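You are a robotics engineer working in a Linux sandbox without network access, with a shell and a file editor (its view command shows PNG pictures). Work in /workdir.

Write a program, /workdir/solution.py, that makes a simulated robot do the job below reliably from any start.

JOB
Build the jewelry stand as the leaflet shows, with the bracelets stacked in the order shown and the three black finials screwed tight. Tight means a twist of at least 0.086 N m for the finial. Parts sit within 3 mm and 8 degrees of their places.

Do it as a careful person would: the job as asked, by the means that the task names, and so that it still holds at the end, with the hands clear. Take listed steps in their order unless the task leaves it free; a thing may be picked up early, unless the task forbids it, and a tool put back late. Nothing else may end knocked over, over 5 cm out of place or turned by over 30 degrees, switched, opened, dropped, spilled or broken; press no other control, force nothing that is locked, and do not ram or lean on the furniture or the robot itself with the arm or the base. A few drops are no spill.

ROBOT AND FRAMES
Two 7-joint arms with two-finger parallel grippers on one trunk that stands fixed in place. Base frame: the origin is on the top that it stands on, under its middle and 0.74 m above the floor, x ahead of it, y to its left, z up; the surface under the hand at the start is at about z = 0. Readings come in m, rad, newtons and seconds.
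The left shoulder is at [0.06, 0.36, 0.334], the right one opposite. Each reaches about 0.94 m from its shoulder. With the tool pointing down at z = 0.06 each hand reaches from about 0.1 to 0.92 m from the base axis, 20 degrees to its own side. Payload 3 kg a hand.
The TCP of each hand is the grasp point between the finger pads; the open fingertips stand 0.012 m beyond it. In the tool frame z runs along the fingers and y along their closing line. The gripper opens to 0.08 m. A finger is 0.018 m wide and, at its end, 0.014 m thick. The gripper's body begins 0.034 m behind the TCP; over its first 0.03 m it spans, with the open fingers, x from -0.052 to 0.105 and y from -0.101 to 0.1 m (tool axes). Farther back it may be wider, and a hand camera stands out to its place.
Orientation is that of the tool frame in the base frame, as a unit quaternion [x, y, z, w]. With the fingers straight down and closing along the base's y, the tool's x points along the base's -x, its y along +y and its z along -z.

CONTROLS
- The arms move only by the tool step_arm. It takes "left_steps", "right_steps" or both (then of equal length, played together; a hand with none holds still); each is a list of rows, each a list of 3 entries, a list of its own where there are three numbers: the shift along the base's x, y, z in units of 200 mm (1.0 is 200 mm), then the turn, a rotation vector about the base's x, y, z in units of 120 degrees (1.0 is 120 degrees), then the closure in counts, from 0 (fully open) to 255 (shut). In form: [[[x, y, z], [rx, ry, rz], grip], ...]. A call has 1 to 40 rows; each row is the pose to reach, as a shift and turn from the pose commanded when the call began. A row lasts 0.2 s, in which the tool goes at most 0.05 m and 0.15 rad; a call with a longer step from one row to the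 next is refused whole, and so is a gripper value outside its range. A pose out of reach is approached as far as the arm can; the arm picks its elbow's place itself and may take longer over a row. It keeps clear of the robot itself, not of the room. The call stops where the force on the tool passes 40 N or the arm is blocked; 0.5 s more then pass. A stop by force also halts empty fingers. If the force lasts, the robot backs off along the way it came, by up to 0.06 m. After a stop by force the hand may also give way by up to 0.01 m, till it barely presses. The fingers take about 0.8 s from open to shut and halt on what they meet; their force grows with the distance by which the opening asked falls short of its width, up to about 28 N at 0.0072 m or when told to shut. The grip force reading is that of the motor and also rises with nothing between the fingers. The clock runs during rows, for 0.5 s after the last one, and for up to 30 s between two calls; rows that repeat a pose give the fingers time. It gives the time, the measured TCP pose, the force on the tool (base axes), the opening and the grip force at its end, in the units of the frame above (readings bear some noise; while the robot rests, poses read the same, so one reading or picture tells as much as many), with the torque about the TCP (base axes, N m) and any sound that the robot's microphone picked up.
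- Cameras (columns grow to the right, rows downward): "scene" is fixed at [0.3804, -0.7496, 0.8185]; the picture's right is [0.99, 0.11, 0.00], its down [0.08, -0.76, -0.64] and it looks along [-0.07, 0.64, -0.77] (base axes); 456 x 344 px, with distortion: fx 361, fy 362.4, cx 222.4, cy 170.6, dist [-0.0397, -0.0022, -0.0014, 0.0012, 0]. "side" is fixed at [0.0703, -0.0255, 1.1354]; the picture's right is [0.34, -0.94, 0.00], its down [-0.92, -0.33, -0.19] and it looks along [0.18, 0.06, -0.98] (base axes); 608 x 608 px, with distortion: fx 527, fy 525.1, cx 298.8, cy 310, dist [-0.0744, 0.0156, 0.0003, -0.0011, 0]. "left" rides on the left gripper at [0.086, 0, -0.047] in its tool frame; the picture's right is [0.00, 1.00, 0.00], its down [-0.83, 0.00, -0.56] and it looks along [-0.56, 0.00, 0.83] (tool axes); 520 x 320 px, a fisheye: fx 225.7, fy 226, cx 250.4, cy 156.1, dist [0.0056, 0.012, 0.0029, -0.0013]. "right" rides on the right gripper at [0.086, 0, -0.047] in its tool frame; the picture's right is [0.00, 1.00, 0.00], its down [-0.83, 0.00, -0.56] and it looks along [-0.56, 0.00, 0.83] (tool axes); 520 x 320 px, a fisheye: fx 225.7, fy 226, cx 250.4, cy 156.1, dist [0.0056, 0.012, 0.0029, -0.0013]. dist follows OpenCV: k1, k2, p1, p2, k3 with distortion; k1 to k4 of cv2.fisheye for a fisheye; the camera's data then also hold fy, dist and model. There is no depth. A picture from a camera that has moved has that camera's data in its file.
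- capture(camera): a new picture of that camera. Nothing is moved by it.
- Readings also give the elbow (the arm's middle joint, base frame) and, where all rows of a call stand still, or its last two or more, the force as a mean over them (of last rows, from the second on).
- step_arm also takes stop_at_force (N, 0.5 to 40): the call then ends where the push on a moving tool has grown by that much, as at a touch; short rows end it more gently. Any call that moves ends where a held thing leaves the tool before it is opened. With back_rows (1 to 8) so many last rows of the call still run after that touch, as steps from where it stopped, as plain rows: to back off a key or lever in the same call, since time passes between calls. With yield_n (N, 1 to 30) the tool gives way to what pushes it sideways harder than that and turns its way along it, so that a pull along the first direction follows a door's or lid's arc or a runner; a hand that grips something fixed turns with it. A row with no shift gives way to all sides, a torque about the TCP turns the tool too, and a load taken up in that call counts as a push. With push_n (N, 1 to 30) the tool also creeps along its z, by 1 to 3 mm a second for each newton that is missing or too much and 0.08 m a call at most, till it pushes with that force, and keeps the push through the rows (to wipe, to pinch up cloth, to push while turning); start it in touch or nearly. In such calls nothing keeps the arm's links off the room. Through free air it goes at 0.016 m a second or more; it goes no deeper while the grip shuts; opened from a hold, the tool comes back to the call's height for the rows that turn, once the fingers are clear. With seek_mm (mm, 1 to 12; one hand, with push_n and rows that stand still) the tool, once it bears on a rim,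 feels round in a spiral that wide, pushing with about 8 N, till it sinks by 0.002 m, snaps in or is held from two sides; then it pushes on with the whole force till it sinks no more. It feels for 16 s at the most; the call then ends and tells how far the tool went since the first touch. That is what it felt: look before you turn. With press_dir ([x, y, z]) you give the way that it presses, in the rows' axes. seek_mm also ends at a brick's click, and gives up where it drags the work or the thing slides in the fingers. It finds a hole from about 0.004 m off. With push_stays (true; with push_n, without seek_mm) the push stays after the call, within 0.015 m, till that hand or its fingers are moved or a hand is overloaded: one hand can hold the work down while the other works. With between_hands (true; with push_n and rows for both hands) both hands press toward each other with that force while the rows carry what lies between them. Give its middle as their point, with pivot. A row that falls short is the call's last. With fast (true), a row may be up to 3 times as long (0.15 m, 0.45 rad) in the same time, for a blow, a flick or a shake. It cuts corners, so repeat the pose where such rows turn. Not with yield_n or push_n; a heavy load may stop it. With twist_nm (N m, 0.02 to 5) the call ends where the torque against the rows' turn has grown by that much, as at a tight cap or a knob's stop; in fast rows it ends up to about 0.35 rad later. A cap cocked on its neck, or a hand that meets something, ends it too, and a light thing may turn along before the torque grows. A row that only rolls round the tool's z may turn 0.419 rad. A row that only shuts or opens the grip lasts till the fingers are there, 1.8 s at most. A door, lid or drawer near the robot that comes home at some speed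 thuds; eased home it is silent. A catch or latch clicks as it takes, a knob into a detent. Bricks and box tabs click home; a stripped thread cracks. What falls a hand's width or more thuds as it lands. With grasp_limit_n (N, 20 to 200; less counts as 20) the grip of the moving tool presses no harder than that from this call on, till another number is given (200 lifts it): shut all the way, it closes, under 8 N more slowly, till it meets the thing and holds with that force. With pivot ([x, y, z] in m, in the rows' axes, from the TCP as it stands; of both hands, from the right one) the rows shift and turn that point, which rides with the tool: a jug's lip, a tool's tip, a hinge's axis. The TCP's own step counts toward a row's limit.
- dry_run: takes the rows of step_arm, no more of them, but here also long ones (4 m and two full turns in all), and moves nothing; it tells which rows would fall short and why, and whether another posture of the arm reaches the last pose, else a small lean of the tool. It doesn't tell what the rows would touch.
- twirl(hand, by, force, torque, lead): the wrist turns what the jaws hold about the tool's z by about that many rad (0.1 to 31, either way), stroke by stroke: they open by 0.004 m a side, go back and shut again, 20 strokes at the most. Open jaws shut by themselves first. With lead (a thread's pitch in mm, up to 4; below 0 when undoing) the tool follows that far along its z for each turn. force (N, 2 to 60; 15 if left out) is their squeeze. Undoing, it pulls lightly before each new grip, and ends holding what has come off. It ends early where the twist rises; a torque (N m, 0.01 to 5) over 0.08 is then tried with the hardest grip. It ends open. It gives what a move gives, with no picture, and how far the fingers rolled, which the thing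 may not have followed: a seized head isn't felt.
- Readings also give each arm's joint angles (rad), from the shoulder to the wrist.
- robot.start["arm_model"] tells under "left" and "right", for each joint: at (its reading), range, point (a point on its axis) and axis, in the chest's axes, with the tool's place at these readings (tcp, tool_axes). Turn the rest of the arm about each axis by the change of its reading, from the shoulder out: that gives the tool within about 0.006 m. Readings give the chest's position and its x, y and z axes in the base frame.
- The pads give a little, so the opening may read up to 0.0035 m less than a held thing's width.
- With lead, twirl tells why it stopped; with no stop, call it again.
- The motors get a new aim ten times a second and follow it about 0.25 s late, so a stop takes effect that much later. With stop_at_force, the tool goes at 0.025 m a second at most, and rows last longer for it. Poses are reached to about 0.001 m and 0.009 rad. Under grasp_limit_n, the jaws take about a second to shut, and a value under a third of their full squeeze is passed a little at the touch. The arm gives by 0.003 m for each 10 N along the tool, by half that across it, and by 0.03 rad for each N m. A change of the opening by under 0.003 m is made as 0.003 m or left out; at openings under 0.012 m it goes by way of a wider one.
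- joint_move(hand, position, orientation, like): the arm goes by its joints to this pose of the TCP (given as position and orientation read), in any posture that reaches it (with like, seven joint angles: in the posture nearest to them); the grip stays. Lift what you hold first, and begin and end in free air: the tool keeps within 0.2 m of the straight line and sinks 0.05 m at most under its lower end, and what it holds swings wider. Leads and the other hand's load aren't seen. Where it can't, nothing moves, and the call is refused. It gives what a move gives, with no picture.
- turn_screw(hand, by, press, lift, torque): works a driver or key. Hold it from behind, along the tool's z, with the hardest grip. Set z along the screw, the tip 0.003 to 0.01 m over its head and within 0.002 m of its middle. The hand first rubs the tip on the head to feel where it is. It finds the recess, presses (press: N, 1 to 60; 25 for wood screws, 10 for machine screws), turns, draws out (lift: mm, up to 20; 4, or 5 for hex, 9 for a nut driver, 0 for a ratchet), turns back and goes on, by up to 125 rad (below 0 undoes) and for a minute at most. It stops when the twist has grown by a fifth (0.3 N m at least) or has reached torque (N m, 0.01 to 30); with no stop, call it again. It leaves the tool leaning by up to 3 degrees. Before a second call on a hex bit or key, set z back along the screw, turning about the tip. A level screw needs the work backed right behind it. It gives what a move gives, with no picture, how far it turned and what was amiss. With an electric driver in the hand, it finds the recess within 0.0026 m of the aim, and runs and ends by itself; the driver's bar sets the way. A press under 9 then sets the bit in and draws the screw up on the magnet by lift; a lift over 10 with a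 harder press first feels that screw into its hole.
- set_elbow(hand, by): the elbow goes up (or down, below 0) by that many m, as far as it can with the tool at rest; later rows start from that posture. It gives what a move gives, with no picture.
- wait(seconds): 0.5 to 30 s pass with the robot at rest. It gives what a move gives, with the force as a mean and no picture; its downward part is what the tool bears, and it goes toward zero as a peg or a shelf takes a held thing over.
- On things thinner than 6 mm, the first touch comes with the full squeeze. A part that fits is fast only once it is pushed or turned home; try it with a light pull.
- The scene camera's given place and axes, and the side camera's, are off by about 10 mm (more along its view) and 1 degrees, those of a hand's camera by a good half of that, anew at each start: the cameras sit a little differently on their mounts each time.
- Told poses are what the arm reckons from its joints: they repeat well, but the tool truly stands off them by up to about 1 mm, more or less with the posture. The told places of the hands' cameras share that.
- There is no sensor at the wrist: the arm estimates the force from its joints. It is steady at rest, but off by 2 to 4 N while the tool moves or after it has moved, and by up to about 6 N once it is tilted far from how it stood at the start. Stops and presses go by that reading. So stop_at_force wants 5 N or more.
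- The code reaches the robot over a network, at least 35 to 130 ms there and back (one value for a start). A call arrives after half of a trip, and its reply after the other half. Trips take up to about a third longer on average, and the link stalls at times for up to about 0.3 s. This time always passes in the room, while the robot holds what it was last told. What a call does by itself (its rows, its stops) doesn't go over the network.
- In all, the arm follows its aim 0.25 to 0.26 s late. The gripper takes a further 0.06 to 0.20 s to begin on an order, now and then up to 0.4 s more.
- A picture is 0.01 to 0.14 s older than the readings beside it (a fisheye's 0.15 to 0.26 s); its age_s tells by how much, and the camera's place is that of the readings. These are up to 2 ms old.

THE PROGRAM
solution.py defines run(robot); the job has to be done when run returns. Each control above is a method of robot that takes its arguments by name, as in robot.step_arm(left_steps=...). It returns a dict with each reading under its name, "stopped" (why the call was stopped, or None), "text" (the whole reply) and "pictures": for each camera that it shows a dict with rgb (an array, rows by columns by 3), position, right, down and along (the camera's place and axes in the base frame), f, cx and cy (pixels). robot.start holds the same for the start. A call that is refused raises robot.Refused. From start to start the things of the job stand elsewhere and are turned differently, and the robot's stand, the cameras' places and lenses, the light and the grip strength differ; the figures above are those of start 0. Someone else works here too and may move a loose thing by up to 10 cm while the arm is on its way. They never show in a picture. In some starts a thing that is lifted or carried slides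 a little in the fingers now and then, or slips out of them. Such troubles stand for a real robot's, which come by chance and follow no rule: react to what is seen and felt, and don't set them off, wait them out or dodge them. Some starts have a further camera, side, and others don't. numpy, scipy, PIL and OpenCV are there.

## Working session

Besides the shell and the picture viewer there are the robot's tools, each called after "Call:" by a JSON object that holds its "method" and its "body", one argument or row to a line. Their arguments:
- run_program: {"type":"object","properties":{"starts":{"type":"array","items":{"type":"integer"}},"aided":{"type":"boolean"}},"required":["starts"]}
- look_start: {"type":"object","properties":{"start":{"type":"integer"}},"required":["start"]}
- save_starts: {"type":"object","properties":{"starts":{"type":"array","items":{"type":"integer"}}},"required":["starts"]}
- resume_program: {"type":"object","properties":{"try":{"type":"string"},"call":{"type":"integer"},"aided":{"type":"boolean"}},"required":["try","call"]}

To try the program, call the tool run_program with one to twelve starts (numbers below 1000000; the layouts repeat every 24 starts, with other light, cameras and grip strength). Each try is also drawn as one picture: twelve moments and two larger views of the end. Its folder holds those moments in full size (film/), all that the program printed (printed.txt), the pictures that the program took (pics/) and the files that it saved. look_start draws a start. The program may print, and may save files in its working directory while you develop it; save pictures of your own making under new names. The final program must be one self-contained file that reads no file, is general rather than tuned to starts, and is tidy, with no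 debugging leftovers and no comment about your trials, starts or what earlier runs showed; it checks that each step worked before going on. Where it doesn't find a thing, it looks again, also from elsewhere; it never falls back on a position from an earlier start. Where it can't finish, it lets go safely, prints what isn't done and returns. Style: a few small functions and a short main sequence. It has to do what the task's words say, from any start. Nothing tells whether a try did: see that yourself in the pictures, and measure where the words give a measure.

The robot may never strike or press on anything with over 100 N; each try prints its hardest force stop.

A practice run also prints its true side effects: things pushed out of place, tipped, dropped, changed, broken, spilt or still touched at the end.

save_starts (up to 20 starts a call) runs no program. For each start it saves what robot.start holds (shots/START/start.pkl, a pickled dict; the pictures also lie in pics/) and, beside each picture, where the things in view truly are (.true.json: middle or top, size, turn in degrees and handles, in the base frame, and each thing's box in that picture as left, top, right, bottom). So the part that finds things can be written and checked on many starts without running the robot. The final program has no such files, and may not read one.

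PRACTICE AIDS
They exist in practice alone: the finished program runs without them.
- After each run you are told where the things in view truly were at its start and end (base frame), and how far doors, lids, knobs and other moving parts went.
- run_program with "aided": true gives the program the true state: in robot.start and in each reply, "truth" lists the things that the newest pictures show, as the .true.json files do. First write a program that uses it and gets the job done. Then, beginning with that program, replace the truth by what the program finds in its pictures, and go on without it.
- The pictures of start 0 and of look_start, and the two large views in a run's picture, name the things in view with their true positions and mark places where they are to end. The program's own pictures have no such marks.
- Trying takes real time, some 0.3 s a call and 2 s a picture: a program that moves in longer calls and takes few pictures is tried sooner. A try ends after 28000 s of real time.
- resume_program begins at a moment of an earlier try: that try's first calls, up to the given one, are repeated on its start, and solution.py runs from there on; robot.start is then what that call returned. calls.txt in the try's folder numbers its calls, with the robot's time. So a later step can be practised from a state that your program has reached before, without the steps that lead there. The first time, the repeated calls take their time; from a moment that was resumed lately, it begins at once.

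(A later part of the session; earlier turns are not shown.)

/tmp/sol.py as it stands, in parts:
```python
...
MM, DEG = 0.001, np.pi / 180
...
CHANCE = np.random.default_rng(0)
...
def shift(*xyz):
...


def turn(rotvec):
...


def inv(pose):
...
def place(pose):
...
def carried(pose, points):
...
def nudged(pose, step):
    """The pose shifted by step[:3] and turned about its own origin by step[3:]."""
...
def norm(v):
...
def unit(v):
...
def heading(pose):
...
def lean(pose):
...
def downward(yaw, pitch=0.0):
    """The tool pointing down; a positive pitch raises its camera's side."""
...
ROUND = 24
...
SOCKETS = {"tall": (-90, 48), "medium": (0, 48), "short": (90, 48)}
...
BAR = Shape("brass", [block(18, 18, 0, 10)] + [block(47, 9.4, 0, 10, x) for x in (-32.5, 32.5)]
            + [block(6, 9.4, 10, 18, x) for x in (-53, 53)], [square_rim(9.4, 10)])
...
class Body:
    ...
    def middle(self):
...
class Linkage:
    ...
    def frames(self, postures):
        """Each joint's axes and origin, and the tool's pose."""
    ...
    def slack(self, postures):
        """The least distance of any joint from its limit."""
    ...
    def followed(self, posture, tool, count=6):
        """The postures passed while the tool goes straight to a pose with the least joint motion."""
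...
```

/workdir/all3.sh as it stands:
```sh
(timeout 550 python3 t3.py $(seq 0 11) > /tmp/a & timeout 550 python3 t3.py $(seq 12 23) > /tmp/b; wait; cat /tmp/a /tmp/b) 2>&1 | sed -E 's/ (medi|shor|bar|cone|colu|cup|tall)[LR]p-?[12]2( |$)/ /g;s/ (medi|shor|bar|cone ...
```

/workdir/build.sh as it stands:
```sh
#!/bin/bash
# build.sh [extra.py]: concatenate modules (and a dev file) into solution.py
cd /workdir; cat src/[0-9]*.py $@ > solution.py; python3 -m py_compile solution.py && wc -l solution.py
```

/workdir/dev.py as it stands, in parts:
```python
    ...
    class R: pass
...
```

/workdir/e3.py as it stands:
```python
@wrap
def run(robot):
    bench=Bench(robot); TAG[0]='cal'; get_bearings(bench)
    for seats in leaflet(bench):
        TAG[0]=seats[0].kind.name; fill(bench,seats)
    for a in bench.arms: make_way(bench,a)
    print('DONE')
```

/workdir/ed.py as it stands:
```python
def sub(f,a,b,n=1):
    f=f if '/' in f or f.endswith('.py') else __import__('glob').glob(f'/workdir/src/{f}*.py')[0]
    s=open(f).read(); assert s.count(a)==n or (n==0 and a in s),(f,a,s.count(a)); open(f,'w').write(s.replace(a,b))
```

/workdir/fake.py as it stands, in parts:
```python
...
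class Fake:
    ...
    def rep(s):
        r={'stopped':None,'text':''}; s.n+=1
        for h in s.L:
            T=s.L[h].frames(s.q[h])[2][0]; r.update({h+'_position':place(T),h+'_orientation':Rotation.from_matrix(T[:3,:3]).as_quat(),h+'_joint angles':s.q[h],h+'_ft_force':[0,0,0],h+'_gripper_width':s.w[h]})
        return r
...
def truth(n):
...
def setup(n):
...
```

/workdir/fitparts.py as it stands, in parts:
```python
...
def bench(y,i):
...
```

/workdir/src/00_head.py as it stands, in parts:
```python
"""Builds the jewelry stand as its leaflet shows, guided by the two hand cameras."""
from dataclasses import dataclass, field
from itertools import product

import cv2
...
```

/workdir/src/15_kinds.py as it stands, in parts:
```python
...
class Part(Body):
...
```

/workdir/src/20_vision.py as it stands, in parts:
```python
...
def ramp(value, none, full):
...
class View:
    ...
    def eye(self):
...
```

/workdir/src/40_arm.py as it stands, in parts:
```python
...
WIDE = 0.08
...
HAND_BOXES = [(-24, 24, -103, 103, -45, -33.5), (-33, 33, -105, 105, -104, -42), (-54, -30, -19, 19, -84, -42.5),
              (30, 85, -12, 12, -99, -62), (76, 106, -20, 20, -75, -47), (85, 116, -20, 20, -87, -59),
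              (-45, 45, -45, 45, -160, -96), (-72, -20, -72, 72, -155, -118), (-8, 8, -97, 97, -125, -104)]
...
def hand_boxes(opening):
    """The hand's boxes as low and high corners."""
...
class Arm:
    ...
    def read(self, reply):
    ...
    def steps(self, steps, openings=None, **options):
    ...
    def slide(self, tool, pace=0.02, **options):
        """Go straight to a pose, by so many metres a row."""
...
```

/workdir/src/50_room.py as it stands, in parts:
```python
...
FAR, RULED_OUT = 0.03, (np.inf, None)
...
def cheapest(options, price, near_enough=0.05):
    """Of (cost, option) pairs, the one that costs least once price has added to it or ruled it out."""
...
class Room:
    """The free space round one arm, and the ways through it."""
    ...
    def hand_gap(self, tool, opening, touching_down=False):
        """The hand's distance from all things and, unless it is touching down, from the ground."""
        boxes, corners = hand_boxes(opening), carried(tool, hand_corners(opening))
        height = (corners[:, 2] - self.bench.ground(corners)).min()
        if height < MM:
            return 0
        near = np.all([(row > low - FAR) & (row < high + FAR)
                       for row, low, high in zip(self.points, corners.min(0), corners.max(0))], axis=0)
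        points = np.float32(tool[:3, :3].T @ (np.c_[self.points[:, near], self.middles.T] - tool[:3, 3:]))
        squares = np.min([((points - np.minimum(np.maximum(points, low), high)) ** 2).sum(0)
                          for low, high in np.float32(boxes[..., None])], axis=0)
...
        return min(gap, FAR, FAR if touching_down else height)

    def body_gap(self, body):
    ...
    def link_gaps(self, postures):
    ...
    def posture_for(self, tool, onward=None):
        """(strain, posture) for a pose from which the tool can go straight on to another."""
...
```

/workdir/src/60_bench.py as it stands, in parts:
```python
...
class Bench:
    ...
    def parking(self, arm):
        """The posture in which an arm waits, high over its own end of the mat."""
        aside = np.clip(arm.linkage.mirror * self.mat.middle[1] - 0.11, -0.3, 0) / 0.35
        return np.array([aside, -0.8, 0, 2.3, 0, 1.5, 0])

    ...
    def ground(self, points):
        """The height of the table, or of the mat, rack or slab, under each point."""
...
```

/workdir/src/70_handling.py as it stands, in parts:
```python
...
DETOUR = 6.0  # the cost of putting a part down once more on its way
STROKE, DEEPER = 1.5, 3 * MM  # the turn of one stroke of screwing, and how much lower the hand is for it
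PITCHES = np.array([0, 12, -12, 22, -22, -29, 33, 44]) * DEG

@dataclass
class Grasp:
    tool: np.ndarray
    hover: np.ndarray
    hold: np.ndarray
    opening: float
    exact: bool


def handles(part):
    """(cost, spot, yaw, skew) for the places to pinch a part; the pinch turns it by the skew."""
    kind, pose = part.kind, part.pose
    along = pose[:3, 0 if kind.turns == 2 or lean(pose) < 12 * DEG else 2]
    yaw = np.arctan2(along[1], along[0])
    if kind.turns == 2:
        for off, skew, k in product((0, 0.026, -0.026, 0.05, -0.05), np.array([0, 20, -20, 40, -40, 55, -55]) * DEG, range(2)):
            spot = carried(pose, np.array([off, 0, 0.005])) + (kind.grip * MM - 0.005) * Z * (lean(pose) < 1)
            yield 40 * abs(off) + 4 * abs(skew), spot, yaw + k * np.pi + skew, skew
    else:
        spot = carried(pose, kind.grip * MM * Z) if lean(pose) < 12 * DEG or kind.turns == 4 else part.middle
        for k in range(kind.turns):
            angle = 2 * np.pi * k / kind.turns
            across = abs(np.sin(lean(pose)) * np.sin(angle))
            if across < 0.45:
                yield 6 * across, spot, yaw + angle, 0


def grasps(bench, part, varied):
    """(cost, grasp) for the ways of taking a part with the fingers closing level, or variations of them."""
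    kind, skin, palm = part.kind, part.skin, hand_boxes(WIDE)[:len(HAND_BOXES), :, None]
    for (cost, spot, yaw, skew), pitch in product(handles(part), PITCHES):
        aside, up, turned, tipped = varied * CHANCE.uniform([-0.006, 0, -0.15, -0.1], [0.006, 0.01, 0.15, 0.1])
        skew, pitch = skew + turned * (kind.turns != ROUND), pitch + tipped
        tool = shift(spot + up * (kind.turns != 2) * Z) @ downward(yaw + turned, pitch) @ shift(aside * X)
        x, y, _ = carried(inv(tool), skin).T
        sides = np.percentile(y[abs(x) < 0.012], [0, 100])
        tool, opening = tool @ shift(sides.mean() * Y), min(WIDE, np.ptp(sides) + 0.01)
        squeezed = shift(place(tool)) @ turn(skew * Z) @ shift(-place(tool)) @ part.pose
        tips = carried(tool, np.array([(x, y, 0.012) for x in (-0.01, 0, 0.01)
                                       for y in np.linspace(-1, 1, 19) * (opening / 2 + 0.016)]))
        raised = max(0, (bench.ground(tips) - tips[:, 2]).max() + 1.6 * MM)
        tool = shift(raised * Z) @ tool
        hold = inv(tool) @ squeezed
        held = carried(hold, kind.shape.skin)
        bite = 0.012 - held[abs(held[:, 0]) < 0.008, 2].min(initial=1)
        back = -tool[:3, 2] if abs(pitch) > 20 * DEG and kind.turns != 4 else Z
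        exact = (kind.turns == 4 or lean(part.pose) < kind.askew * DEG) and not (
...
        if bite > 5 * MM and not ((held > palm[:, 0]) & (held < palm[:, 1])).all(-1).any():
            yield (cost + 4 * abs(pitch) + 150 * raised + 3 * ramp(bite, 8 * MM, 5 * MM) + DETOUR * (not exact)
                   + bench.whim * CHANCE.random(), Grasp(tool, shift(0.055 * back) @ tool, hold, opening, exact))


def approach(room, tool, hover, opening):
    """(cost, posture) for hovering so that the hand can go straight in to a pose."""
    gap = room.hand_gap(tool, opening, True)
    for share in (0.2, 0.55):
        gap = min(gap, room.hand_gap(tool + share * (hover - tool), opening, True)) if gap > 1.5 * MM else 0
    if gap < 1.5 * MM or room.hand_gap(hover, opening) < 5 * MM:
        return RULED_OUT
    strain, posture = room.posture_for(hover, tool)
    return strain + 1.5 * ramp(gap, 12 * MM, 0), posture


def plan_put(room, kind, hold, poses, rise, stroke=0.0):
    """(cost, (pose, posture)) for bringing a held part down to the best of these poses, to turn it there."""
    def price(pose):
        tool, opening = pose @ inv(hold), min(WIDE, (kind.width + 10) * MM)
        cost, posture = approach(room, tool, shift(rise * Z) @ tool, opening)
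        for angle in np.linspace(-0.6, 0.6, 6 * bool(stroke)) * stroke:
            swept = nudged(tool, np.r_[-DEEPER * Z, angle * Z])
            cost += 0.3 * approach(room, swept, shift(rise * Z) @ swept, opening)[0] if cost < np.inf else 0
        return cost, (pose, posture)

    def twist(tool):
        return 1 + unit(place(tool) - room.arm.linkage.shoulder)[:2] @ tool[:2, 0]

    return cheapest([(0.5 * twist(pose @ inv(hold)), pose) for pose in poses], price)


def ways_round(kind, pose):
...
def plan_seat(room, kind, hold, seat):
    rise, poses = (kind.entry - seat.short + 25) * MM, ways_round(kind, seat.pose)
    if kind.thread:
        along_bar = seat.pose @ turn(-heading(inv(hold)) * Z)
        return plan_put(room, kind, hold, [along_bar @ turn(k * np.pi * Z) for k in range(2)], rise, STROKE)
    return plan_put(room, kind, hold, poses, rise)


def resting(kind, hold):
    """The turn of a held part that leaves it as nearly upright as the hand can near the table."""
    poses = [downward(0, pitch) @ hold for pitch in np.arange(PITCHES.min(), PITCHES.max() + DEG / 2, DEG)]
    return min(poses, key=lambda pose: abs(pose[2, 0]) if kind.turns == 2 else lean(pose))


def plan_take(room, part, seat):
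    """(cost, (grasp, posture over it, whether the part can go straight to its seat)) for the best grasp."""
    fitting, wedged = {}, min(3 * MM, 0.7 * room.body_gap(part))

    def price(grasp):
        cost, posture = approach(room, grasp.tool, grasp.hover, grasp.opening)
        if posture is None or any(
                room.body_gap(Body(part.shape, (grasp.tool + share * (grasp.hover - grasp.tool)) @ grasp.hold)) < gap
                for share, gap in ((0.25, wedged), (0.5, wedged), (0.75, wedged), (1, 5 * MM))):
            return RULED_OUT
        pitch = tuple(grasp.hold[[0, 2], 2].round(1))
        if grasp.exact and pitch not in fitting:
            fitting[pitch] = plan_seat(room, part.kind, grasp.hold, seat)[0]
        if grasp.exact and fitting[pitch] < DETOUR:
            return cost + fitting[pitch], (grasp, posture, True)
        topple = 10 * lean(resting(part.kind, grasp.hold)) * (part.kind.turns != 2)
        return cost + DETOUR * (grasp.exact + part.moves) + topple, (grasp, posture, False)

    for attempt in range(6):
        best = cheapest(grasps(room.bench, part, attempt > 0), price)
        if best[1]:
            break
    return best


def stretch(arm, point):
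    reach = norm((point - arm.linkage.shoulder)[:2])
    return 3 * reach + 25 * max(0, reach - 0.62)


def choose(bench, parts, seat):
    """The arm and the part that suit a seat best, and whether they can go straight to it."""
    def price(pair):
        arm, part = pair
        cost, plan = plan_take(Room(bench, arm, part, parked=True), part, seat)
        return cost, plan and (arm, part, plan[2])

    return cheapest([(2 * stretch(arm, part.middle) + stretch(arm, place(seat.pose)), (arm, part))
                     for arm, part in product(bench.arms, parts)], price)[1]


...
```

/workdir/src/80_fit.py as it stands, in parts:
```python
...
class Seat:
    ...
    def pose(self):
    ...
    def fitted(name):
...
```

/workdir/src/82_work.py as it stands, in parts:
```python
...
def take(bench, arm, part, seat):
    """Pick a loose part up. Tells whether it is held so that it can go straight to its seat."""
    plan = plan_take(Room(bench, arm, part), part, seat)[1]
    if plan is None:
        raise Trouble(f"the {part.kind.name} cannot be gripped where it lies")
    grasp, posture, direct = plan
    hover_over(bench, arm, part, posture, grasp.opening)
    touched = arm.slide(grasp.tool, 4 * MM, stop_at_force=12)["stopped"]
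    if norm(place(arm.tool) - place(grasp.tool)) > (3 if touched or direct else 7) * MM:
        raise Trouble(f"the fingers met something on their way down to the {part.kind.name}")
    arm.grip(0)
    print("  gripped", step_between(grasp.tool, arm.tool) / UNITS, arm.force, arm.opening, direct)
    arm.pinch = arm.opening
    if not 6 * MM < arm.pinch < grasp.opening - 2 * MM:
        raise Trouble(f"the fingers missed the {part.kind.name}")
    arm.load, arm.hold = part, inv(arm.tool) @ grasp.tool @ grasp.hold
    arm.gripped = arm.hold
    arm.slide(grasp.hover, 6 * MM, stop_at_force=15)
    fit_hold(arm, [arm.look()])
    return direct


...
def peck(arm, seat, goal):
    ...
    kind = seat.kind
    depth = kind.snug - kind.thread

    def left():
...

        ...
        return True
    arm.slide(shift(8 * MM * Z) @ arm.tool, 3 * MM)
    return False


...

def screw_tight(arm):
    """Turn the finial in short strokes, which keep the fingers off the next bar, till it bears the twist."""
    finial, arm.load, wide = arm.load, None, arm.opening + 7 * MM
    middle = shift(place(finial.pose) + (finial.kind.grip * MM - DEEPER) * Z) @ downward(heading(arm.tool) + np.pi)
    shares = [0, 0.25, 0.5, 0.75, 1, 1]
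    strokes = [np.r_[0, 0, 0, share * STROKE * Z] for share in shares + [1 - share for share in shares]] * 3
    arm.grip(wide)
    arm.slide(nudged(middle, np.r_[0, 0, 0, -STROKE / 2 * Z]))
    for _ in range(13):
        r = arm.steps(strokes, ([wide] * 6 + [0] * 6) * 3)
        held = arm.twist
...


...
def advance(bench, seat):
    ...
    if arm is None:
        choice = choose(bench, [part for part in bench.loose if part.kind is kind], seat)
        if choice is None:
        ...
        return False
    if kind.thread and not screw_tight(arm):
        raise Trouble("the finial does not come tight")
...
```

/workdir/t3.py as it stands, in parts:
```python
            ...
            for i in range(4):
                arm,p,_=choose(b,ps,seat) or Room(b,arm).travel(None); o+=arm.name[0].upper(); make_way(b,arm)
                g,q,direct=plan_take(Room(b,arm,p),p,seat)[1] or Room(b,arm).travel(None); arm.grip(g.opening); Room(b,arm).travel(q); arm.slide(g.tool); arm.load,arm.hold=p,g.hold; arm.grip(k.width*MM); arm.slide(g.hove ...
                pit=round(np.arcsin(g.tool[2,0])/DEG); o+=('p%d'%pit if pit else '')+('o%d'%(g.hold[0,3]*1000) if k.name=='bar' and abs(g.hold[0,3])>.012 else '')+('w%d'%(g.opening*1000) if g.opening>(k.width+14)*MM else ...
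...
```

```bash
cd /workdir && python3 - <<'E'
from ed import sub
sub('fake.py',"h+'_ft_force':[0,0,0],","h+'_ft_force':[0,0,0],h+'_wrist_torque':[0,0,0],")
sub('82',"arm.slide(shift(8 * MM * Z) @ arm.tool, 3 * MM)","arm.slide(shift((8 + max(0, depth - left())) * MM * Z) @ arm.tool, 3 * MM)")
E
./build.sh dev.py e3.py; bash all3.sh
```

```text
1578 solution.py
0 sim 314 cpu 27 coneLp-29 yellLp-12 tealRp44 barLp22o21[355,300 l89]Lp12 barRp12w33[355,-424 l0]Rp-12 finiR[380,-349 l0]R finiLp44[380,325 l0]L
1 sim 250 cpu 37 red Rp-12 yellLp-12 tealRp33 barRo-47w33[355,-424 l0]Rp-12 barL !!the left arm cannot get there [187. 342.   9.] load False gap 30.0 finiLp12[380,325 l0]L
2 sim 283 cpu 26 coneLp-29 tealRp22 barLp44[355,300 l90]Lp12 finiR[355,-275 l0]R
3 sim 252 cpu 26 red Rp-12 yellRp12 tealRp33 barRo50[355,-300 l0]Rp-12
4 sim 246 cpu 26 coneLp16 cone !!the left arm cannot get there [479. 260.  35.] load False gap 14.7 red Rp-12 yellLp12 tealRp44 barLp33 barLo-49[255,-224 l0]L
5 sim 274 cpu 25 red Rp-12 yellLp-12 tealRp33 barLp44 barR[380,-349 l22]Rp12 finiLp-12[380,325 l0]L
6 sim 288 cpu 245 coneLp10 red Rp12 yellLp-12 tealRp22 barLp22 barLo-49[205,-149 l0]L finiL[405,200 l0]Lp-29[406,-149 l0]L[405,200 l0]R[405,-200 l0]
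7 sim 260 cpu 22 coneLp-29 yellLp-12 tealRp33 barLp12[255,-249 l90]L barLo25[255,-249 l0]L
8 sim 256 cpu 32 coneLp33 coluLp33 red Rp-12 yellRp-12 tealRp49 barLp44o-12
9 sim 270 cpu 33 red Rp12 tealRp44 barLp12w42[355,300 l0]Lp-12 finiLp44[380,325 l0]L
10 sim 285 cpu 48 red Rp12 yellRp33[350,-273 l0]Rp12 tealRp33 barLp33w50[225,-223 l0]L barRp-24o-35[325,-498 l0]Rp22 finiRp22[325,-198 l0]R
12 sim 282 cpu 27 red Rp22[380,-375 l0]Rp12 tealRp48 barRw44[381,-350 l17]Rp12 finiR[380,-349 l14]R
13 sim 255 cpu 27 yellLp12 tealLp12 barLp22 barLp33o14[256,-224 l35]L finiLp12[380,424 l0]L
14 sim 238 cpu 27 yellRp12 tealRp33 barLp44w37[280,-199 l15]L
15 sim 294 cpu 32 red Rp12 yellLp-12 tealRp44 barR[380,-349 l26]R barRp44o23[355,-424 l0]Rp-12 finiLp-29[380,324 l0]L finiLp-12[380,300 l34]L
16 sim 278 cpu 26 yellLp12 tealRp44 barLp44[283,-209 l90]L barLo47w33[258,-209 l0]L finiLp22[383,415 l6]L
17 sim 252 cpu 24 yellLp12 tealRp-22 barLp-22 finiLp44[380,425 l0]L
18 sim 287 cpu 35 coneLp45 yellLp12 tealLp12 barLo49[255,-124 l0]L barLp44o17w53[255,-124 l0]L finiLp44[330,524 l0]L
19 sim 260 cpu 23 yellLp-12 tealRp45 barLp33 barRo25[356,-299 l0]Rp-12 finiLp44[380,374 l0]L
20 sim 272 cpu 31 yellLp12 tealLp12 barLp-29 finiLp-12[330,524 l0]L finiLp44[330,524 l0]L
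21 sim 266 cpu 24 yellLp12 tealLp12 barLp33 barL[255,-124 l21]L finiLp12[330,524 l0]L
22 sim 248 cpu 22 red Rp-12 tealRp33 barLp44 finiLp-22[380,324 l0]L
23 sim 292 cpu 30 coneLp4 yellLp12 tealRp44 barLp44 barLp-29o-31[230,-249 l0]L finiRp-12[380,-350 l0]R finiRp-2[356,-249 l0]R
```

```bash
cd /workdir && cat > t6.py <<'E'
from fake import *
r,b=setup(6)
for seat in (s for step in leaflet(b) for s in step):
    k=seat.kind
    if k.name=='finial':
        hold=inv(shift(0,0,.0195)@downward(0))
        for arm in b.arms:
            room=Room(b,arm,parked=True)
            for j in range(2):
                tool=seat.pose@turn((j*np.pi-heading(inv(hold)))*Z)@inv(hold)
                T=[nudged(tool,np.r_[-DEEPER*Z,a*Z]) for a in np.linspace(-.9,.9,7)]
                print(place(tool)*1000,arm.name,tool[:2,0],np.array([room.hand_gap(t,.034,True)*1000 for t in T]),np.array([room.posture_for(shift(0,0,.034)@t,t)[0] for t in T]))
    ps=[p for p in b.loose if p.kind is k] or [Part(k,np.eye(4))]; p=ps[0]; p.pose=seat.home
    if p in b.loose: b.loose.remove(p)
    b.fitted.append(p)
print([(a.linkage.low[6],a.linkage.high[6]) for a in b.arms])
r,b=setup(1); bar=[p for p in b.loose if p.kind.name=='bar' and p.middle[0]<.19][0]
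for arm in b.arms:
    room=Room(b,arm,bar,parked=True); R=[]
    for i in range(10):
        for c,g in grasps(b,bar,i>0): R.append((room.hand_gap(g.tool,g.opening,True)*1000,np.arcsin(g.tool[2,0])/DEG,heading(g.tool)/DEG,g.opening*1000,*place(g.tool)*1000,g))
    R.sort(key=lambda x:-x[0])
    for x in R[:6]: print(arm.name,np.array(x[:-1]),room.posture_for(x[-1].hover,x[-1].tool)[0])
E
python3 t6.py
```

```text
[204.  198.  169.3] left [-0.  1.] [ 6.5  6.9  9.8 12.1  9.8  6.9  6.5] [inf inf inf inf inf inf inf]
[204.  198.  169.3] left [-0. -1.] [6.5 6.9 9.8 8.  9.8 6.9 6.5] [inf inf inf inf inf inf inf]
[204.  198.  169.3] right [-0.  1.] [-1.4 -0.1  8.2 12.1  9.8  6.9  6.5] [inf inf inf inf inf inf inf]
[204.  198.  169.3] right [-0. -1.] [ -1.4  -0.1  -7.5 -18.1  -5.9   6.9   6.5] [inf inf inf inf 0.2 0.  0. ]
[204.  108.  209.3] left [-0.  1.] [ 6.5  6.9  9.8 12.1  9.8  6.9  6.5] [inf inf inf inf inf inf inf]
[204.  108.  209.3] left [-0. -1.] [ 6.5  6.9  9.8 12.1  9.8  6.9  6.5] [inf inf  1. inf inf inf inf]
[204.  108.  209.3] right [-0.  1.] [ 6.5  6.9  9.8 12.1  9.8  6.9  6.5] [0.  0.  0.2 0.1 inf inf 0.3]
[204.  108.  209.3] right [-0. -1.] [ 6.5  6.9  9.8 12.1  9.8  6.9  6.5] [0.  0.  0.  0.2 0.1 0.  0. ]
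[204.   18.  249.3] left [-0.  1.] [ 9.3 10.3 10.9 12.3 10.9 10.2  9.3] [0. 0. 0. 0. 0. 0. 0.]
[204.   18.  249.3] left [-0. -1.] [ 9.3 10.3 10.9 12.3 10.9 10.2  9.3] [0.  0.5 0.9 0.1 0.  0.  0. ]
[204.   18.  249.3] right [-0.  1.] [ 9.3 10.3 10.9 12.3 10.9 10.2  9.3] [0.  0.  0.  0.1 0.9 0.8 0.1]
[204.   18.  249.3] right [-0. -1.] [ 9.3 10.3 10.9 12.3 10.9 10.2  9.3] [0. 0. 0. 0. 0. 0. 0.]
[(np.float64(-3.64774), np.float64(2.07694)), (np.float64(-3.64774), np.float64(2.07694))]
left [  25.8   48.  -154.4   55.7  199.8  379.6   23.1] 0.09831222213411506
left [  17.4   47.2 -161.2   65.1  199.9  374.1   17.1] 0.1007173450881107
left [ 15.4 -30.5  44.9  35.4 194.9 388.8  17. ] inf
left [ 14.5 -29.6  46.7  31.5 194.4 391.   17. ] inf
left [ 14.5 -26.4  37.8  31.4 196.3 392.5  16.8] inf
left [ 14.4  49.6 139.5  70.6 189.9 310.4  23. ] 0.24186508175053612
right [  21.5   49.7 -154.9   62.8  200.   375.7   23. ] inf
right [ 17.9 -29.2  37.   33.5 197.  391.6  17. ] inf
right [ 17.5 -30.1  37.6  35.4 196.  389.7  17. ] inf
right [  17.4   49.6 -150.8   67.3  199.5  373.    23. ] inf
right [  15.8   49.3 -158.8   71.2  198.1  370.2   17. ] inf
right [ 15.6 -24.7  24.8  40.  198.6 387.6  16.7] inf
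```

```bash
cd /workdir && python3 - <<'E'
from ed import sub
sub('70',"""    for attempt in range(6):
        best = cheapest(grasps(room.bench, part, attempt > 0), price)
        if best[1]:
            break
    return best
""","""    return cheapest(grasps(room.bench, part, varied), price)


def persist(plan):
    \"\"\"What a planner finds among the regular grasps or, failing that, among variations of them.\"\"\"
    return next(filter(None, (plan(attempt > 0) for attempt in range(20))), None)
""")
sub('70',"def plan_take(room, part, seat):","def plan_take(room, part, seat, varied):")
sub('70',"def choose(bench, parts, seat):","def choose(bench, parts, seat, varied=False):")
sub('70',"parked=True), part, seat)","parked=True), part, seat, varied)")
sub('82',"plan = plan_take(Room(bench, arm, part), part, seat)[1]","plan = persist(lambda varied: plan_take(Room(bench, arm, part), part, seat, varied)[1])")
sub('82',"choice = choose(bench, [part for part in bench.loose if part.kind is kind], seat)","choice = persist(partial(choose, bench, [part for part in bench.loose if part.kind is kind], seat))")
sub('00',"from dataclasses import dataclass, field\n","from dataclasses import dataclass\nfrom functools import partial\n")
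sub('t3.py',"choose(b,ps,seat)","persist(partial(choose,b,ps,seat))")
sub('t3.py',"plan_take(Room(b,arm,p),p,seat)[1]","persist(lambda v:plan_take(Room(b,arm,p),p,seat,v)[1])")
sub('70',"""        aside, up, turned, tipped = varied * CHANCE.uniform([-0.006, 0, -0.15, -0.1], [0.006, 0.01, 0.15, 0.1])
""","""        aside, up, turned, tipped, slant = varied * CHANCE.uniform(-1, 1, 5) * [0.008, 0.01, 0.15, 0.1, 0.5]
""")
sub('70',"spot + up * (kind","spot + abs(up) * (kind")
sub('70',"""        back = -tool[:3, 2] if abs(pitch) > 20 * DEG and kind.turns != 4 else Z
        exact = (kind.turns == 4 or lean(part.pose) < kind.askew * DEG) and not (
            (kind.name == "bar" and cost + varied) or (kind.name == "finial" and pitch))
""","""        back = unit((-tool[:3, 2] if abs(pitch) > 20 * DEG else Z) + slant * tool[:3, 0]) if kind.turns != 4 else Z
        exact = (kind.turns == 4 or lean(part.pose) < kind.askew * DEG) and not (kind.turns == 2 and cost + varied)
""")
sub('82',"""    middle = shift(place(finial.pose) + (finial.kind.grip * MM - DEEPER) * Z) @ downward(heading(arm.tool) + np.pi)
    shares = [0, 0.25, 0.5, 0.75, 1, 1]
    strokes = [np.r_[0, 0, 0, share * STROKE * Z] for share in shares + [1 - share for share in shares]] * 3
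""","""    pitch = np.arcsin(arm.tool[2, 0]) * (abs(arm.tool[2, 0]) > 0.1)
    middle = downward(heading(arm.tool) + np.pi, pitch)
    middle[:3, 3] = place(finial.pose) + (finial.kind.grip * MM - DEEPER) * Z
    rows, count = (11, 1) if pitch else (4, 3)
    angles = np.r_[np.linspace(0, STROKE, rows + 1), STROKE]
    strokes = [np.r_[0, 0, 0, angle * Z] for angle in np.r_[angles, STROKE - angles]] * count
""")
sub('82',"""    for _ in range(13):
        r = arm.steps(strokes, ([wide] * 6 + [0] * 6) * 3)""","""    for _ in range(39 // count):
        r = arm.steps(strokes, ([wide] * len(angles) + [0] * len(angles)) * count)""")
E
./build.sh dev.py e3.py; (timeout 550 python3 t3.py 1 1 6 11 > /tmp/a & timeout 550 python3 t3.py 4 4 23 9 18 > /tmp/b; wait; cat /tmp/a /tmp/b)
```

```text
1582 solution.py
1 sim 263 cpu 46 red Rp-12 yellLp-12 tealRp33 mediLp22 barRo-47w33[355,-424 l0]Rp-12 barLp45o18w44[355,300 l89]Lp12 finiLp12
1 sim 234 cpu 48 red Rp-12 yellLp-12 tealRp33 mediLp22 barRo-47w33[355,-424 l0]Rp-12 barR !!the right arm cannot get there [187. 342.   9.] load False gap 29.7 finiLp12
4 sim 232 cpu 42 coneRp12 cone !!the left arm cannot get there [479. 260.  35.] load False gap 30.0 red Rp-12 yellLp12 tealRp44 mediLp22 shorLp22 barLp12 barLp33 barLo-49[255,-224 l0]L finiLp12 finiLp44
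4 sim 232 cpu 46 coneRp12 cone !!the left arm cannot get there [479. 260.  35.] load False gap 30.0 red Rp-12 yellLp12 tealRp44 mediLp22 shorLp22 barLp12 barLp33 barLo-49[255,-224 l0]L finiLp12 finiLp44
23 sim 276 cpu 42 coluRp-12 yellLp12 tealRp44 mediLp22 shorLp22 barLp44 barLp-29o-31[230,-249 l0]L finiRp-12 finiLp-18[205,-224 l0]L
9 sim 256 cpu 40 coneLp-22 red Rp12 tealRp44 mediLp22 barLp12w42[355,300 l0]Lp-12 finiLp44
18 sim 279 cpu 46 coneRp-22 yellLp12 tealLp12 shorLp12 barLo49[255,-124 l0]L barLp44o17w53[255,-124 l0]L finiLp44[330,524 l0]L
```

```bash
cd /workdir && python3 - <<'E'
from fake import *
for n in range(24):
    t=[t for t in truth(n) if t['name']=='marble base'][0]; print(n,np.array(t['centre'][:2])*1000,t['yaw'],end=' | ')
E
cat > t6.py <<'E'
from fake import *
for n in (6,11):
  r,b=setup(n)
  for seat in (s for step in leaflet(b) for s in step):
    k=seat.kind
    if k.name=='finial':
      for arm in b.arms:
        room=Room(b,arm,parked=True)
        for j in range(2):
          print(n,place(seat.pose)*1000,arm.name,j,end=': ')
          for p in (-29,-12,0,12,22,44):
                hold=inv(shift(0,0,.0195)@downward(0,p*DEG))
                tool=seat.pose@turn((j*np.pi-heading(inv(hold)))*Z)@inv(hold)
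                T=[nudged(tool,np.r_[-DEEPER*Z,a*Z]) for a in np.linspace(-.9,.9,7)]
                print(p,''.join('h' if room.hand_gap(t,.034,True)<.0015 else 'H' if room.hand_gap(shift(0,0,.034)@t,.034)<.005 else 'p' if room.posture_for(shift(0,0,.034)@t,t)[1] is None else '.' for t in T),end=' ')
          print()
    ps=[p for p in b.loose if p.kind is k] or [Part(k,np.eye(4))]; p=ps[0]; p.pose=seat.home
    if p in b.loose: b.loose.remove(p)
    b.fitted.append(p)
E
python3 t6.py
```

```text
0 [346. -50.] -90.0 | 1 [346. -50.] -90.0 | 2 [346. -50.] -90.0 | 3 [300.  41.] -76.0 | 4 [346.  50.] -90.0 | 5 [346. -50.] -90.0 | 6 [252. 108.] 90.0 | 7 [346.   0.] -90.0 | 8 [268. 204.] -102.0 | 9 [346. -50.] -90.0 | 10 [243. -31.] 0.0 | 11 [ 346. -100.] -90.0 | 12 [346. -50.] -90.0 | 13 [346.  50.] -90.0 | 14 [346.  50.] -90.0 | 15 [346. -50.] -90.0 | 16 [349.  40.] -90.0 | 17 [346.  50.] -90.0 | 18 [346. 150.] -90.0 | 19 [346.   0.] -90.0 | 20 [346. 150.] -90.0 | 21 [322. 131.] -101.0 | 22 [346. -50.] -90.0 | 23 [296.   0.] -90.0 | 6 [204.  198.  149.8] left 0: -29 Hpppphh -12 ppppppp 0 ppppppp 12 hhhphhh 22 hhhhhhh 44 hhhhhhh 
6 [204.  198.  149.8] left 1: -29 hhhhhhh -12 hhhhhhh 0 ppppppp 12 ppppppp 22 HpppppH 44 .phhhhh 
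6 [204.  198.  149.8] right 0: -29 HHhhhhh -12 HhhHhHH 0 hhHpHHH 12 hhhphhh 22 hhhhhhh 44 hhhhhhh 
6 [204.  198.  149.8] right 1: -29 hhhhhhh -12 hhhhhhh 0 hhhhh.. 12 Hhhhhhh 22 Hhhhhhh 44 pHhhhhh 
6 [204.  108.  189.8] left 0: -29 HpppppH -12 p..pppp 0 ppppppp 12 hhh.hhh 22 hhhhhhh 44 hhhhhhh 
6 [204.  108.  189.8] left 1: -29 hhhhhhh -12 hhhhhhh 0 pp.pppp 12 p.ppppp 22 H.ppppH 44 .pppppp 
6 [204.  108.  189.8] right 0: -29 H.....H -12 .....pp 0 ....pp. 12 hhh.hhh 22 hhhhhhh 44 hhhhhhh 
6 [204.  108.  189.8] right 1: -29 hhhhhhh -12 hhhhhhh 0 ....... 12 ....... 22 H.....H 44 ...HHHH 
6 [204.   18.  229.8] left 0: -29 ....p.p -12 ....... 0 ....... 12 ....... 22 ....... 44 ....... 
6 [204.   18.  229.8] left 1: -29 ....... -12 ....... 0 ....... 12 ....... 22 ....... 44 ...pppp 
6 [204.   18.  229.8] right 0: -29 ....... -12 ....... 0 ....... 12 ....... 22 ....... 44 ..p.... 
6 [204.   18.  229.8] right 1: -29 ....... -12 ....... 0 ....... 12 ....... 22 ....... 44 ....... 
11 [ 394.  -190.   149.8] left 0: -29 H.....H -12 ....... 0 ....... 12 hhh.hhh 22 hhhhhhh 44 hhhhhhh 
11 [ 394.  -190.   149.8] left 1: -29 hhhhhhh -12 hhhhhhh 0 ....... 12 ....... 22 H.....H 44 ....pp. 
11 [ 394.  -190.   149.8] right 0: -29 H.....H -12 ....... 0 ....... 12 hhh.hhh 22 hhhhhhh 44 hhhhhhh 
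11 [ 394.  -190.   149.8] right 1: -29 hhhhhhh -12 hhhhhhh 0 ....... 12 ....... 22 H.....H 44 pp..... 
11 [ 394.  -100.   189.8] left 0: -29 H.....H -12 ....... 0 ....... 12 hhhphhh 22 hhhhhhh 44 hhhhhhh 
11 [ 394.  -100.   189.8] left 1: -29 hhhhhhh -12 hhhhhhh 0 ....... 12 ....... 22 H.....H 44 ....... 
11 [ 394.  -100.   189.8] right 0: -29 H.....H -12 ....... 0 ....... 12 hhh.hhh 22 hhhhhhh 44 hhhhhhh 
11 [ 394.  -100.   189.8] right 1: -29 hhhhhhh -12 hhhhhhh 0 ....... 12 ....... 22 H.....H 44 pp..... 
11 [394.  -10.  229.8] left 0: -29 ppp.... -12 ..pp... 0 ...p... 12 ....... 22 ....... 44 ....... 
11 [394.  -10.  229.8] left 1: -29 ....... -12 ....... 0 ....... 12 ...p... 22 ....... 44 ....... 
11 [394.  -10.  229.8] right 0: -29 ....... -12 ....... 0 ....... 12 ....... 22 ....p.. 44 ....... 
11 [394.  -10.  229.8] right 1: -29 ....pp. -12 ...pp.. 0 ...p... 12 ....... 22 ....... 44 ....... 
```

```bash
cd /workdir && python3 - <<'E'
from ed import sub
s=open('src/70_handling.py').read()
a=s.index('@dataclass\nclass Grasp'); b=s.index('def handles')
s=s[:a]+'''@dataclass
class Grasp:
    cost: float
    tool: np.ndarray
    hover: np.ndarray
    hold: np.ndarray
    opening: float
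    exact: bool


'''+s[b:]
a=s.index('def grasps'); b=s.index('def approach')
s=s[:a]+'''def grasp_at(bench, part, handle, pitch, variation=np.zeros(5)):
    """The way to take a part by a handle with the fingers closing level, if they get a hold there."""
    (cost, spot, yaw, skew), kind = handle, part.kind
    aside, up, turned, tipped, slant = variation * [0.012 if kind.turns == 2 else 0.006, 0.012, 0.17, 0.1, 0.6]
    skew, pitch = skew + turned * (kind.turns != ROUND), pitch + tipped
    tool = shift(spot + abs(up) * (kind.turns != 2) * Z) @ downward(yaw + turned, pitch) @ shift(aside * X)
    x, y, _ = carried(inv(tool), part.skin).T
    sides = np.percentile(y[abs(x) <= max(0.012, abs(x).min())], [0, 100])
    tool, opening = tool @ shift(sides.mean() * Y), min(WIDE, np.ptp(sides) + 0.01)
    squeezed = shift(place(tool)) @ turn(skew * Z) @ shift(-place(tool)) @ part.pose
    tips = carried(tool, np.array(list(product((-0.01, 0, 0.01), np.linspace(-1, 1, 19) * (opening / 2 + 0.016), [0.012]))))
    raised = max(0, (bench.ground(tips) - tips[:, 2]).max() + 1.6 * MM)
    tool = shift(raised * Z) @ tool
    held, palm = carried(inv(tool) @ squeezed, kind.shape.skin), hand_boxes(WIDE)[:len(HAND_BOXES), :, None]
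    bite = 0.012 - held[abs(held[:, 0]) < 0.008, 2].min(initial=1)
    if bite < 5 * MM or ((held > palm[:, 0]) & (held < palm[:, 1])).all(-1).any():
        return None
    back = unit((-tool[:3, 2] if abs(pitch) > 20 * DEG else Z) + slant * tool[:3, 0]) if kind.turns != 4 else Z
    exact = (kind.turns == 4 or lean(part.pose) < kind.askew * DEG) and not (kind.turns == 2 and (cost or aside))
    cost += 4 * abs(pitch) + 150 * raised + 3 * ramp(bite, 8 * MM, 5 * MM) + norm(variation) + DETOUR * (not exact)
    return Grasp(cost + bench.whim * CHANCE.random(), tool, shift(0.055 * back) @ tool, inv(tool) @ squeezed, opening, exact)


def grasps(room, part, cramped):
    """The regular grasps on a part or, where it is cramped, variations bred to leave the hand more room."""
    def rated(way, variation):
        grasp = grasp_at(room.bench, part, *way, variation)
        if not (grasp and cramped):
            return -1, way, variation, grasp
        gap = min(room.hand_gap(grasp.tool + share * (grasp.hover - grasp.tool), grasp.opening, True) - share * 3.5 * MM
                  for share in (0, 0.5, 1))
        return gap - (gap > -0.015 and room.posture_for(grasp.hover, grasp.tool)[1] is None), way, variation, grasp

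    pool = [rated(way, np.zeros(5)) for way in product(handles(part), PITCHES)]
    for count in (40, 20, 10, 10, 10) * cramped:
        pool = sorted(pool, key=lambda entry: -entry[0])[:count]
        pool += [rated(way, CHANCE.normal(variation, 0.1 + count / 80).clip(-1, 1))
                 for _, way, variation, _ in pool * (160 // count)]
    return [(grasp.cost, grasp) for *_, grasp in pool if grasp]


'''+s[b:]
a=s.index('def plan_put'); b=s.index('    def twist(tool)')
s=s[:a]+'''def widest_stroke(room, posture, tool):
    """How far the hand can turn to and fro about a finial that it has put on."""
    linkage, tool = room.arm.linkage, shift(-DEEPER * Z) @ tool
    posture = linkage.followed(posture, tool, 2)[-1]
    for stroke in (1.5, 1.0, 0.6):
        passed = np.concatenate([linkage.followed(posture, nudged(tool, np.r_[0, 0, 0, side * (stroke / 2 + 0.1) * Z]), 4)
                                 for side in (1, -1)])
        if (linkage.slack(passed).min() > 0.03 and room.link_gaps(passed).min() > 5 * MM
                and all(room.hand_gap(swept, 0.033) > 2 * MM for swept in linkage.frames(passed)[2])):
            return stroke
    return 0


def plan_put(room, kind, hold, poses, rise, screwing=False):
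    """(cost, (pose, posture)) for bringing a held part down to the best of these poses."""
    def price(pose):
        tool = pose @ inv(hold)
        cost, posture = approach(room, tool, shift(rise * Z) @ tool, min(WIDE, (kind.width + 10) * MM))
        if screwing and posture is not None:
            stroke = widest_stroke(room, posture, tool)
            cost += 3 * (1.5 - stroke) if stroke else np.inf
        return cost, (pose, posture)

'''+s[b:]
a=s.index('    rise, poses = (kind.entry'); b=s.index('def resting')
s=s[:a]+'''    poses = ways_round(kind, seat.pose @ turn(-heading(inv(hold)) * (kind.turns == ROUND) * Z))
    if kind.thread:
        poses = [pose for pose in poses if abs((pose @ inv(hold))[:3, 1] @ seat.pose[:3, 0]) < 0.55]
    return plan_put(room, kind, hold, poses, (kind.entry - seat.short + 25) * MM, kind.thread > 0)


'''+s[b:]
a=s.index('def persist'); b=s.index('def stretch')
s=s[:a]+s[b:]
s=s.replace("grasps(room.bench, part, varied)","grasps(room, part, cramped)").replace("varied","cramped")
open('src/70_handling.py','w').write(s)
sub('82',"plan = persist(lambda varied: plan_take(Room(bench, arm, part), part, seat, varied)[1])","room = Room(bench, arm, part)\n    plan = plan_take(room, part, seat, False)[1] or plan_take(room, part, seat, True)[1]")
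sub('82',"choice = persist(partial(choose, bench, [part for part in bench.loose if part.kind is kind], seat))","parts = [part for part in bench.loose if part.kind is kind]\n        choice = choose(bench, parts, seat) or choose(bench, parts, seat, cramped=True)")
sub('00',"from functools import partial\n","")
sub('t3.py',"persist(partial(choose,b,ps,seat))","choose(b,ps,seat) or choose(b,ps,seat,True)")
sub('t3.py',"persist(lambda v:plan_take(Room(b,arm,p),p,seat,v)[1])","plan_take(Room(b,arm,p),p,seat,False)[1] or plan_take(Room(b,arm,p),p,seat,True)[1]")
sub('50',"""        squares = np.min([((points - np.minimum(np.maximum(points, low), high)) ** 2).sum(0)
                          for low, high in np.float32(boxes[..., None])], axis=0)
        gap = (np.sqrt(squares) - np.r_[self.guards[near], self.radii]).min()
""","""        outside = (np.maximum(low - points, points - high) for low, high in np.float32(boxes[..., None]))
        apart = np.min([np.sqrt((by.clip(0) ** 2).sum(0)) + by.max(0).clip(max=0) for by in outside], axis=0)
        gap = (apart - np.r_[self.guards[near], self.radii]).min()
""")
sub('50',"""        if height < MM:
            return 0
""","""        if height < MM:
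            return -FAR
""")
sub('60',"""        \"\"\"The posture in which an arm waits, high over its own end of the mat.\"\"\"
        aside = np.clip(arm.linkage.mirror * self.mat.middle[1] - 0.11, -0.3, 0) / 0.35
        return np.array([aside, -0.8,""","""        \"\"\"The posture in which an arm waits: high over its end of the mat, its shoulder clear of the posts.\"\"\"
        aside = np.clip(arm.linkage.mirror * self.mat.middle[1] - 0.11, -0.3, 0) / 0.35
        sockets = carried(self.base.pose, np.array([(*at, 0) for at in SOCKETS.values()]) * MM)
        aside += (0.25 - aside) * ramp(norm((sockets - arm.linkage.shoulder)[:, :2]).min(), 0.28, 0.23)
        return np.array([aside, -0.8,""")
sub('82',"def screw_tight(arm):","def screw_tight(bench, arm):")
sub('82',"not screw_tight(arm)","not screw_tight(bench, arm)")
sub('82',"""    rows, count = (11, 1) if pitch else (4, 3)
    angles = np.r_[np.linspace(0, STROKE, rows + 1), STROKE]
""","""    stroke = widest_stroke(Room(bench, arm, finial), arm.joints, shift(DEEPER * Z) @ middle) or 0.6
    angles = np.r_[np.linspace(0, stroke, int(stroke / (0.14 if pitch else 0.38)) + 2), stroke]
    count = 20 // len(angles)
""")
sub('82',"STROKE","stroke",0)
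sub('82',"range(39 // count)","range(int(60 / stroke / count))")
sub('70',"STROKE, DEEPER = 1.5, 3 * MM  # the turn of one stroke of screwing, and how much lower the hand is for it","DEEPER = 3 * MM  # how much lower the hand grips a finial to screw it down")
E
./build.sh dev.py e3.py; (timeout 550 python3 t3.py 1 1 6 11 8 > /tmp/a & timeout 550 python3 t3.py 4 4 23 10 18 > /tmp/b; wait; cat /tmp/a /tmp/b)
```

```text
1610 solution.py
1 sim 234 cpu 45 red Rp-12 yellLp-12 tealRp33 mediLp22 barRo-47w33[355,-424 l0]Rp-12 bar !!the left arm cannot get there [187. 342.   9.] load False gap 30.0 finiLp12
1 sim 234 cpu 43 red Rp-12 yellLp-12 tealRp33 mediLp22 barRo-47w33[355,-424 l0]Rp-12 bar !!the left arm cannot get there [187. 342.   9.] load False gap 30.0 finiLp12
6 sim 280 cpu 43 red Rp12 yellLp-12 tealRp22 mediLp12 shorLp22 barLp22 barLp22 barLo-49[205,-149 l0]L finiL[405,200 l0]R finiLp-29[205,-124 l0]Rp12
11 sim 235 cpu 34 coneRp12 coneRp12 cupRp12 yellRp-29[405,-349 l0]Rp-12 tealRp22 mediLp22 barRp22 finiLp12
8 sim 270 cpu 46 coneLp22 coneLp33 coluLp33 cupLp12 red Rp-12 yellRp-12 tealL[230,-49 l0]Lp33 tallLp12 mediLp-12 barLp12 barLp44o-12 finiLp12
4 sim 254 cpu 55 coneRp12 coneRp14 red Rp-12 yellLp12 tealRp44 mediLp22 shorLp22 barLp12 barLp33 barLo-49[255,-224 l0]L finiLp33
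4 sim 254 cpu 53 coneRp12 coneRp19 red Rp-12 yellLp12 tealRp44 mediLp22 shorLp22 barLp12 barLp33 barLo-49[255,-224 l0]L finiLp33
23 sim 259 cpu 54 coluRp-12 yellLp12 tealRp44 mediLp22 shorLp22 barLp44 barLp-29o-31[230,-249 l0]L finiRp-12 finiRp-12
10 sim 220 cpu 45 red Rp12 yellRp33[350,-273 l0]Rp12 tealRp33 barLp22 barLp33w50[225,-223 l0]L bar !!the left arm cannot get there [347. 138.  15.] load False gap 29.0 finiRp22
18 sim 279 cpu 38 coneRp-22 yellLp12 tealLp12 shorLp12 barLo49[255,-124 l0]L barLp44o17w53[255,-124 l0]L finiLp44[330,524 l0]L
```

```bash
cd /workdir && cat > t6.py <<'E'
from fake import *
for n,xy in((1,(.187,.342)),(10,(.347,.138))):
  r,b=setup(n); bar=min(b.loose,key=lambda p:norm(p.middle[:2]-xy))
  for seat in (s for step in leaflet(b) for s in step):
    if seat.kind.name=='bar': break
    p=[p for p in b.loose if p.kind is seat.kind][0]; p.pose=seat.home; b.loose.remove(p); b.fitted.append(p)
  print(n,heading(bar.pose)/DEG,lean(bar.pose)/DEG,b.mat.middle*1000,[(p.kind.name,p.middle*1000) for p in b.loose])
  for arm in b.arms:
    room=Room(b,arm,bar,parked=True); R=[]
    for c,g in grasps(room,bar,True): R.append((room.hand_gap(g.tool,g.opening,True)*1000,room.hand_gap(g.hover,g.opening)*1000,np.arcsin(g.tool[2,0])/DEG,heading(g.tool)/DEG,g.opening*1000,*place(g.tool)*1000,g))
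    R.sort(key=lambda x:-x[0])
    for x in R[:3]:
        g=x[-1]; print(arm.name,np.array(x[:-1]),approach(room,g.tool,g.hover,g.opening)[0],np.array([room.body_gap(bar)]+[room.body_gap(Body(BAR,(g.tool+s*(g.hover-g.tool))@g.hold)) for s in(.25,.5,.75,1)])*1000)
E
python3 t6.py
```

```text
1 81.0 90.0 [356. -50.   3.] [('bar', array([466., 353.,  15.])), ('bar', array([187., 342.,   9.])), ('bar', array([198.,   7.,  12.])), ('finial', array([257., 198.,  18.])), ('finial', array([332., 395.,  12.]))]
left [  25.7   30.    47.7 -158.7   71.2  199.8  370.9   23.1] 0.14154356334045382 [30.   1.7  3.1  7.3 16.3]
left [  25.2   21.5   48.  -155.2   62.9  199.7  375.5   23.1] 0.052710028892883676 [30.   1.1  1.3 10.6 21.6]
left [  25.2   30.    47.8 -157.5   70.6  200.   371.3   23.1] 0.1017879471241323 [30.   1.2  1.   9.7 19.8]
right [ 13.6  30.   49.7 132.7  67.2 189.1 308.9  23. ] 1.0235662076480123 [30.   0.6  1.6  1.5  8.7]
right [ 13.5  24.5  49.7 130.6  66.  188.9 308.2  23. ] 1.0750641723749967 [30.   1.   1.5  6.7 15.1]
right [ 13.5  26.1  49.7 129.7  65.4 188.9 307.9  23. ] 1.0624735726039254 [30.   0.7  2.5  6.3 14.2]
10 -84.0 0.0 [ 301. -124.    3.] [('bar', array([304., 274.,  15.])), ('bar', array([234., 320.,  12.])), ('bar', array([347., 138.,  15.])), ('finial', array([372., 255.,  18.])), ('finial', array([188.,  99.,  18.]))]
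left [ 17.   19.5  20.6 156.3  21.9 332.1 193.7  23.7] 0.9444191819697414 [12.1  0.5  0.4  7.6 10.8]
left [ 17.   30.   19.9 156.6  21.8 332.1 193.7  23.6] 0.013000089365649004 [12.1  0.5  7.7 20.5 30. ]
left [ 16.9  28.5  21.3 156.1  21.9 332.2 193.7  23.9] 0.09638491670518182 [12.1  0.2  3.6 14.3 20.7]
right [ 17.   30.  -19.9 -23.5  21.8 332.1 193.7  23.6] 0.15840590848778002 [12.1  0.7  9.3 23.  30. ]
right [ 17.   30.  -19.9 -23.8  21.9 332.1 193.7  23.6] 0.1600075691795675 [12.1  0.6  9.3 23.  30. ]
right [ 17.   30.  -19.7 -23.6  21.9 332.1 193.7  23.5] 0.16368025077714732 [12.1  0.7  7.9 20.8 30. ]
```

```bash
cd /workdir && python3 - <<'E'
from ed import sub
sub('70','''def grasps(room, part, cramped):''','''def lifting_gap(room, part, grasp):
    """The room that a part has to spare while it is pinched and lifted."""
    wedged = min(3 * MM, 0.7 * room.body_gap(part))
    return min(room.body_gap(Body(part.shape, (grasp.tool + share * (grasp.hover - grasp.tool)) @ grasp.hold))
               - (wedged if share < 1 else 5 * MM) for share in np.linspace(0, 1, 5))


def grasps(room, part, cramped):''')
sub('70',"""                  for share in (0, 0.5, 1))
""","""                  for share in (0, 0.5, 1))
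        gap = min(gap, 2 * MM + 3 * lifting_gap(room, part, grasp))
""")
sub('70',"""    fitting, wedged = {}, min(3 * MM, 0.7 * room.body_gap(part))
""","""    fitting = {}
""")
sub('70',"""any(
                room.body_gap(Body(part.shape, (grasp.tool + share * (grasp.hover - grasp.tool)) @ grasp.hold)) < gap
                for share, gap in ((0.25, wedged), (0.5, wedged), (0.75, wedged), (1, 5 * MM))):""","lifting_gap(room, part, grasp) < 0:")
E
./build.sh dev.py e3.py; (timeout 550 python3 t3.py 1 1 1 4 > /tmp/a & timeout 550 python3 t3.py 10 10 10 4 > /tmp/b; wait; cat /tmp/a /tmp/b)
```

```text
1616 solution.py
1 sim 264 cpu 68 red Rp-12 yellLp-12 tealRp33 mediLp22 barRo-47w33[355,-424 l0]Rp-12 barLp46o27w33[355,300 l89]Lp12 finiLp12
1 sim 263 cpu 69 red Rp-12 yellLp-12 tealRp33 mediLp22 barRo-47w33[355,-424 l0]Rp-12 barLp46o24w39[355,300 l89]Lp12 finiLp12
1 sim 265 cpu 69 red Rp-12 yellLp-12 tealRp33 mediLp22 barRo-47w33[355,-424 l0]Rp-12 barLp47o23w41[355,300 l89]Lp12 finiLp12
4 sim 254 cpu 86 coneRp12 coneRp8 red Rp-12 yellLp12 tealRp44 mediLp22 shorLp22 barLp12 barLp33 barLo-49[255,-224 l0]L finiLp33
10 sim 262 cpu 81 red Rp12 yellRp33[350,-273 l0]Rp12 tealRp33 barLp22 barLp33w50[225,-223 l0]L barLp13o55[225,-223 l0]L finiRp22
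10 sim 256 cpu 75 red Rp12 yellRp33[350,-273 l0]Rp12 tealRp33 barLp22 barLp33w50[225,-223 l0]L barLp-9o-58[225,-223 l0]Rp22 finiRp22
10 sim 256 cpu 74 red Rp12 yellRp33[350,-273 l0]Rp12 tealRp33 barLp22 barLp33w50[225,-223 l0]L barLp-10o-55[225,-223 l0]Rp22 finiRp22
4 sim 256 cpu 84 coneRp12 coneRp11 red Rp-12 yellLp12 tealRp44 mediLp22 shorLp22 barLp12 barLp33 barLo-49[255,-224 l0]L finiLp33
```

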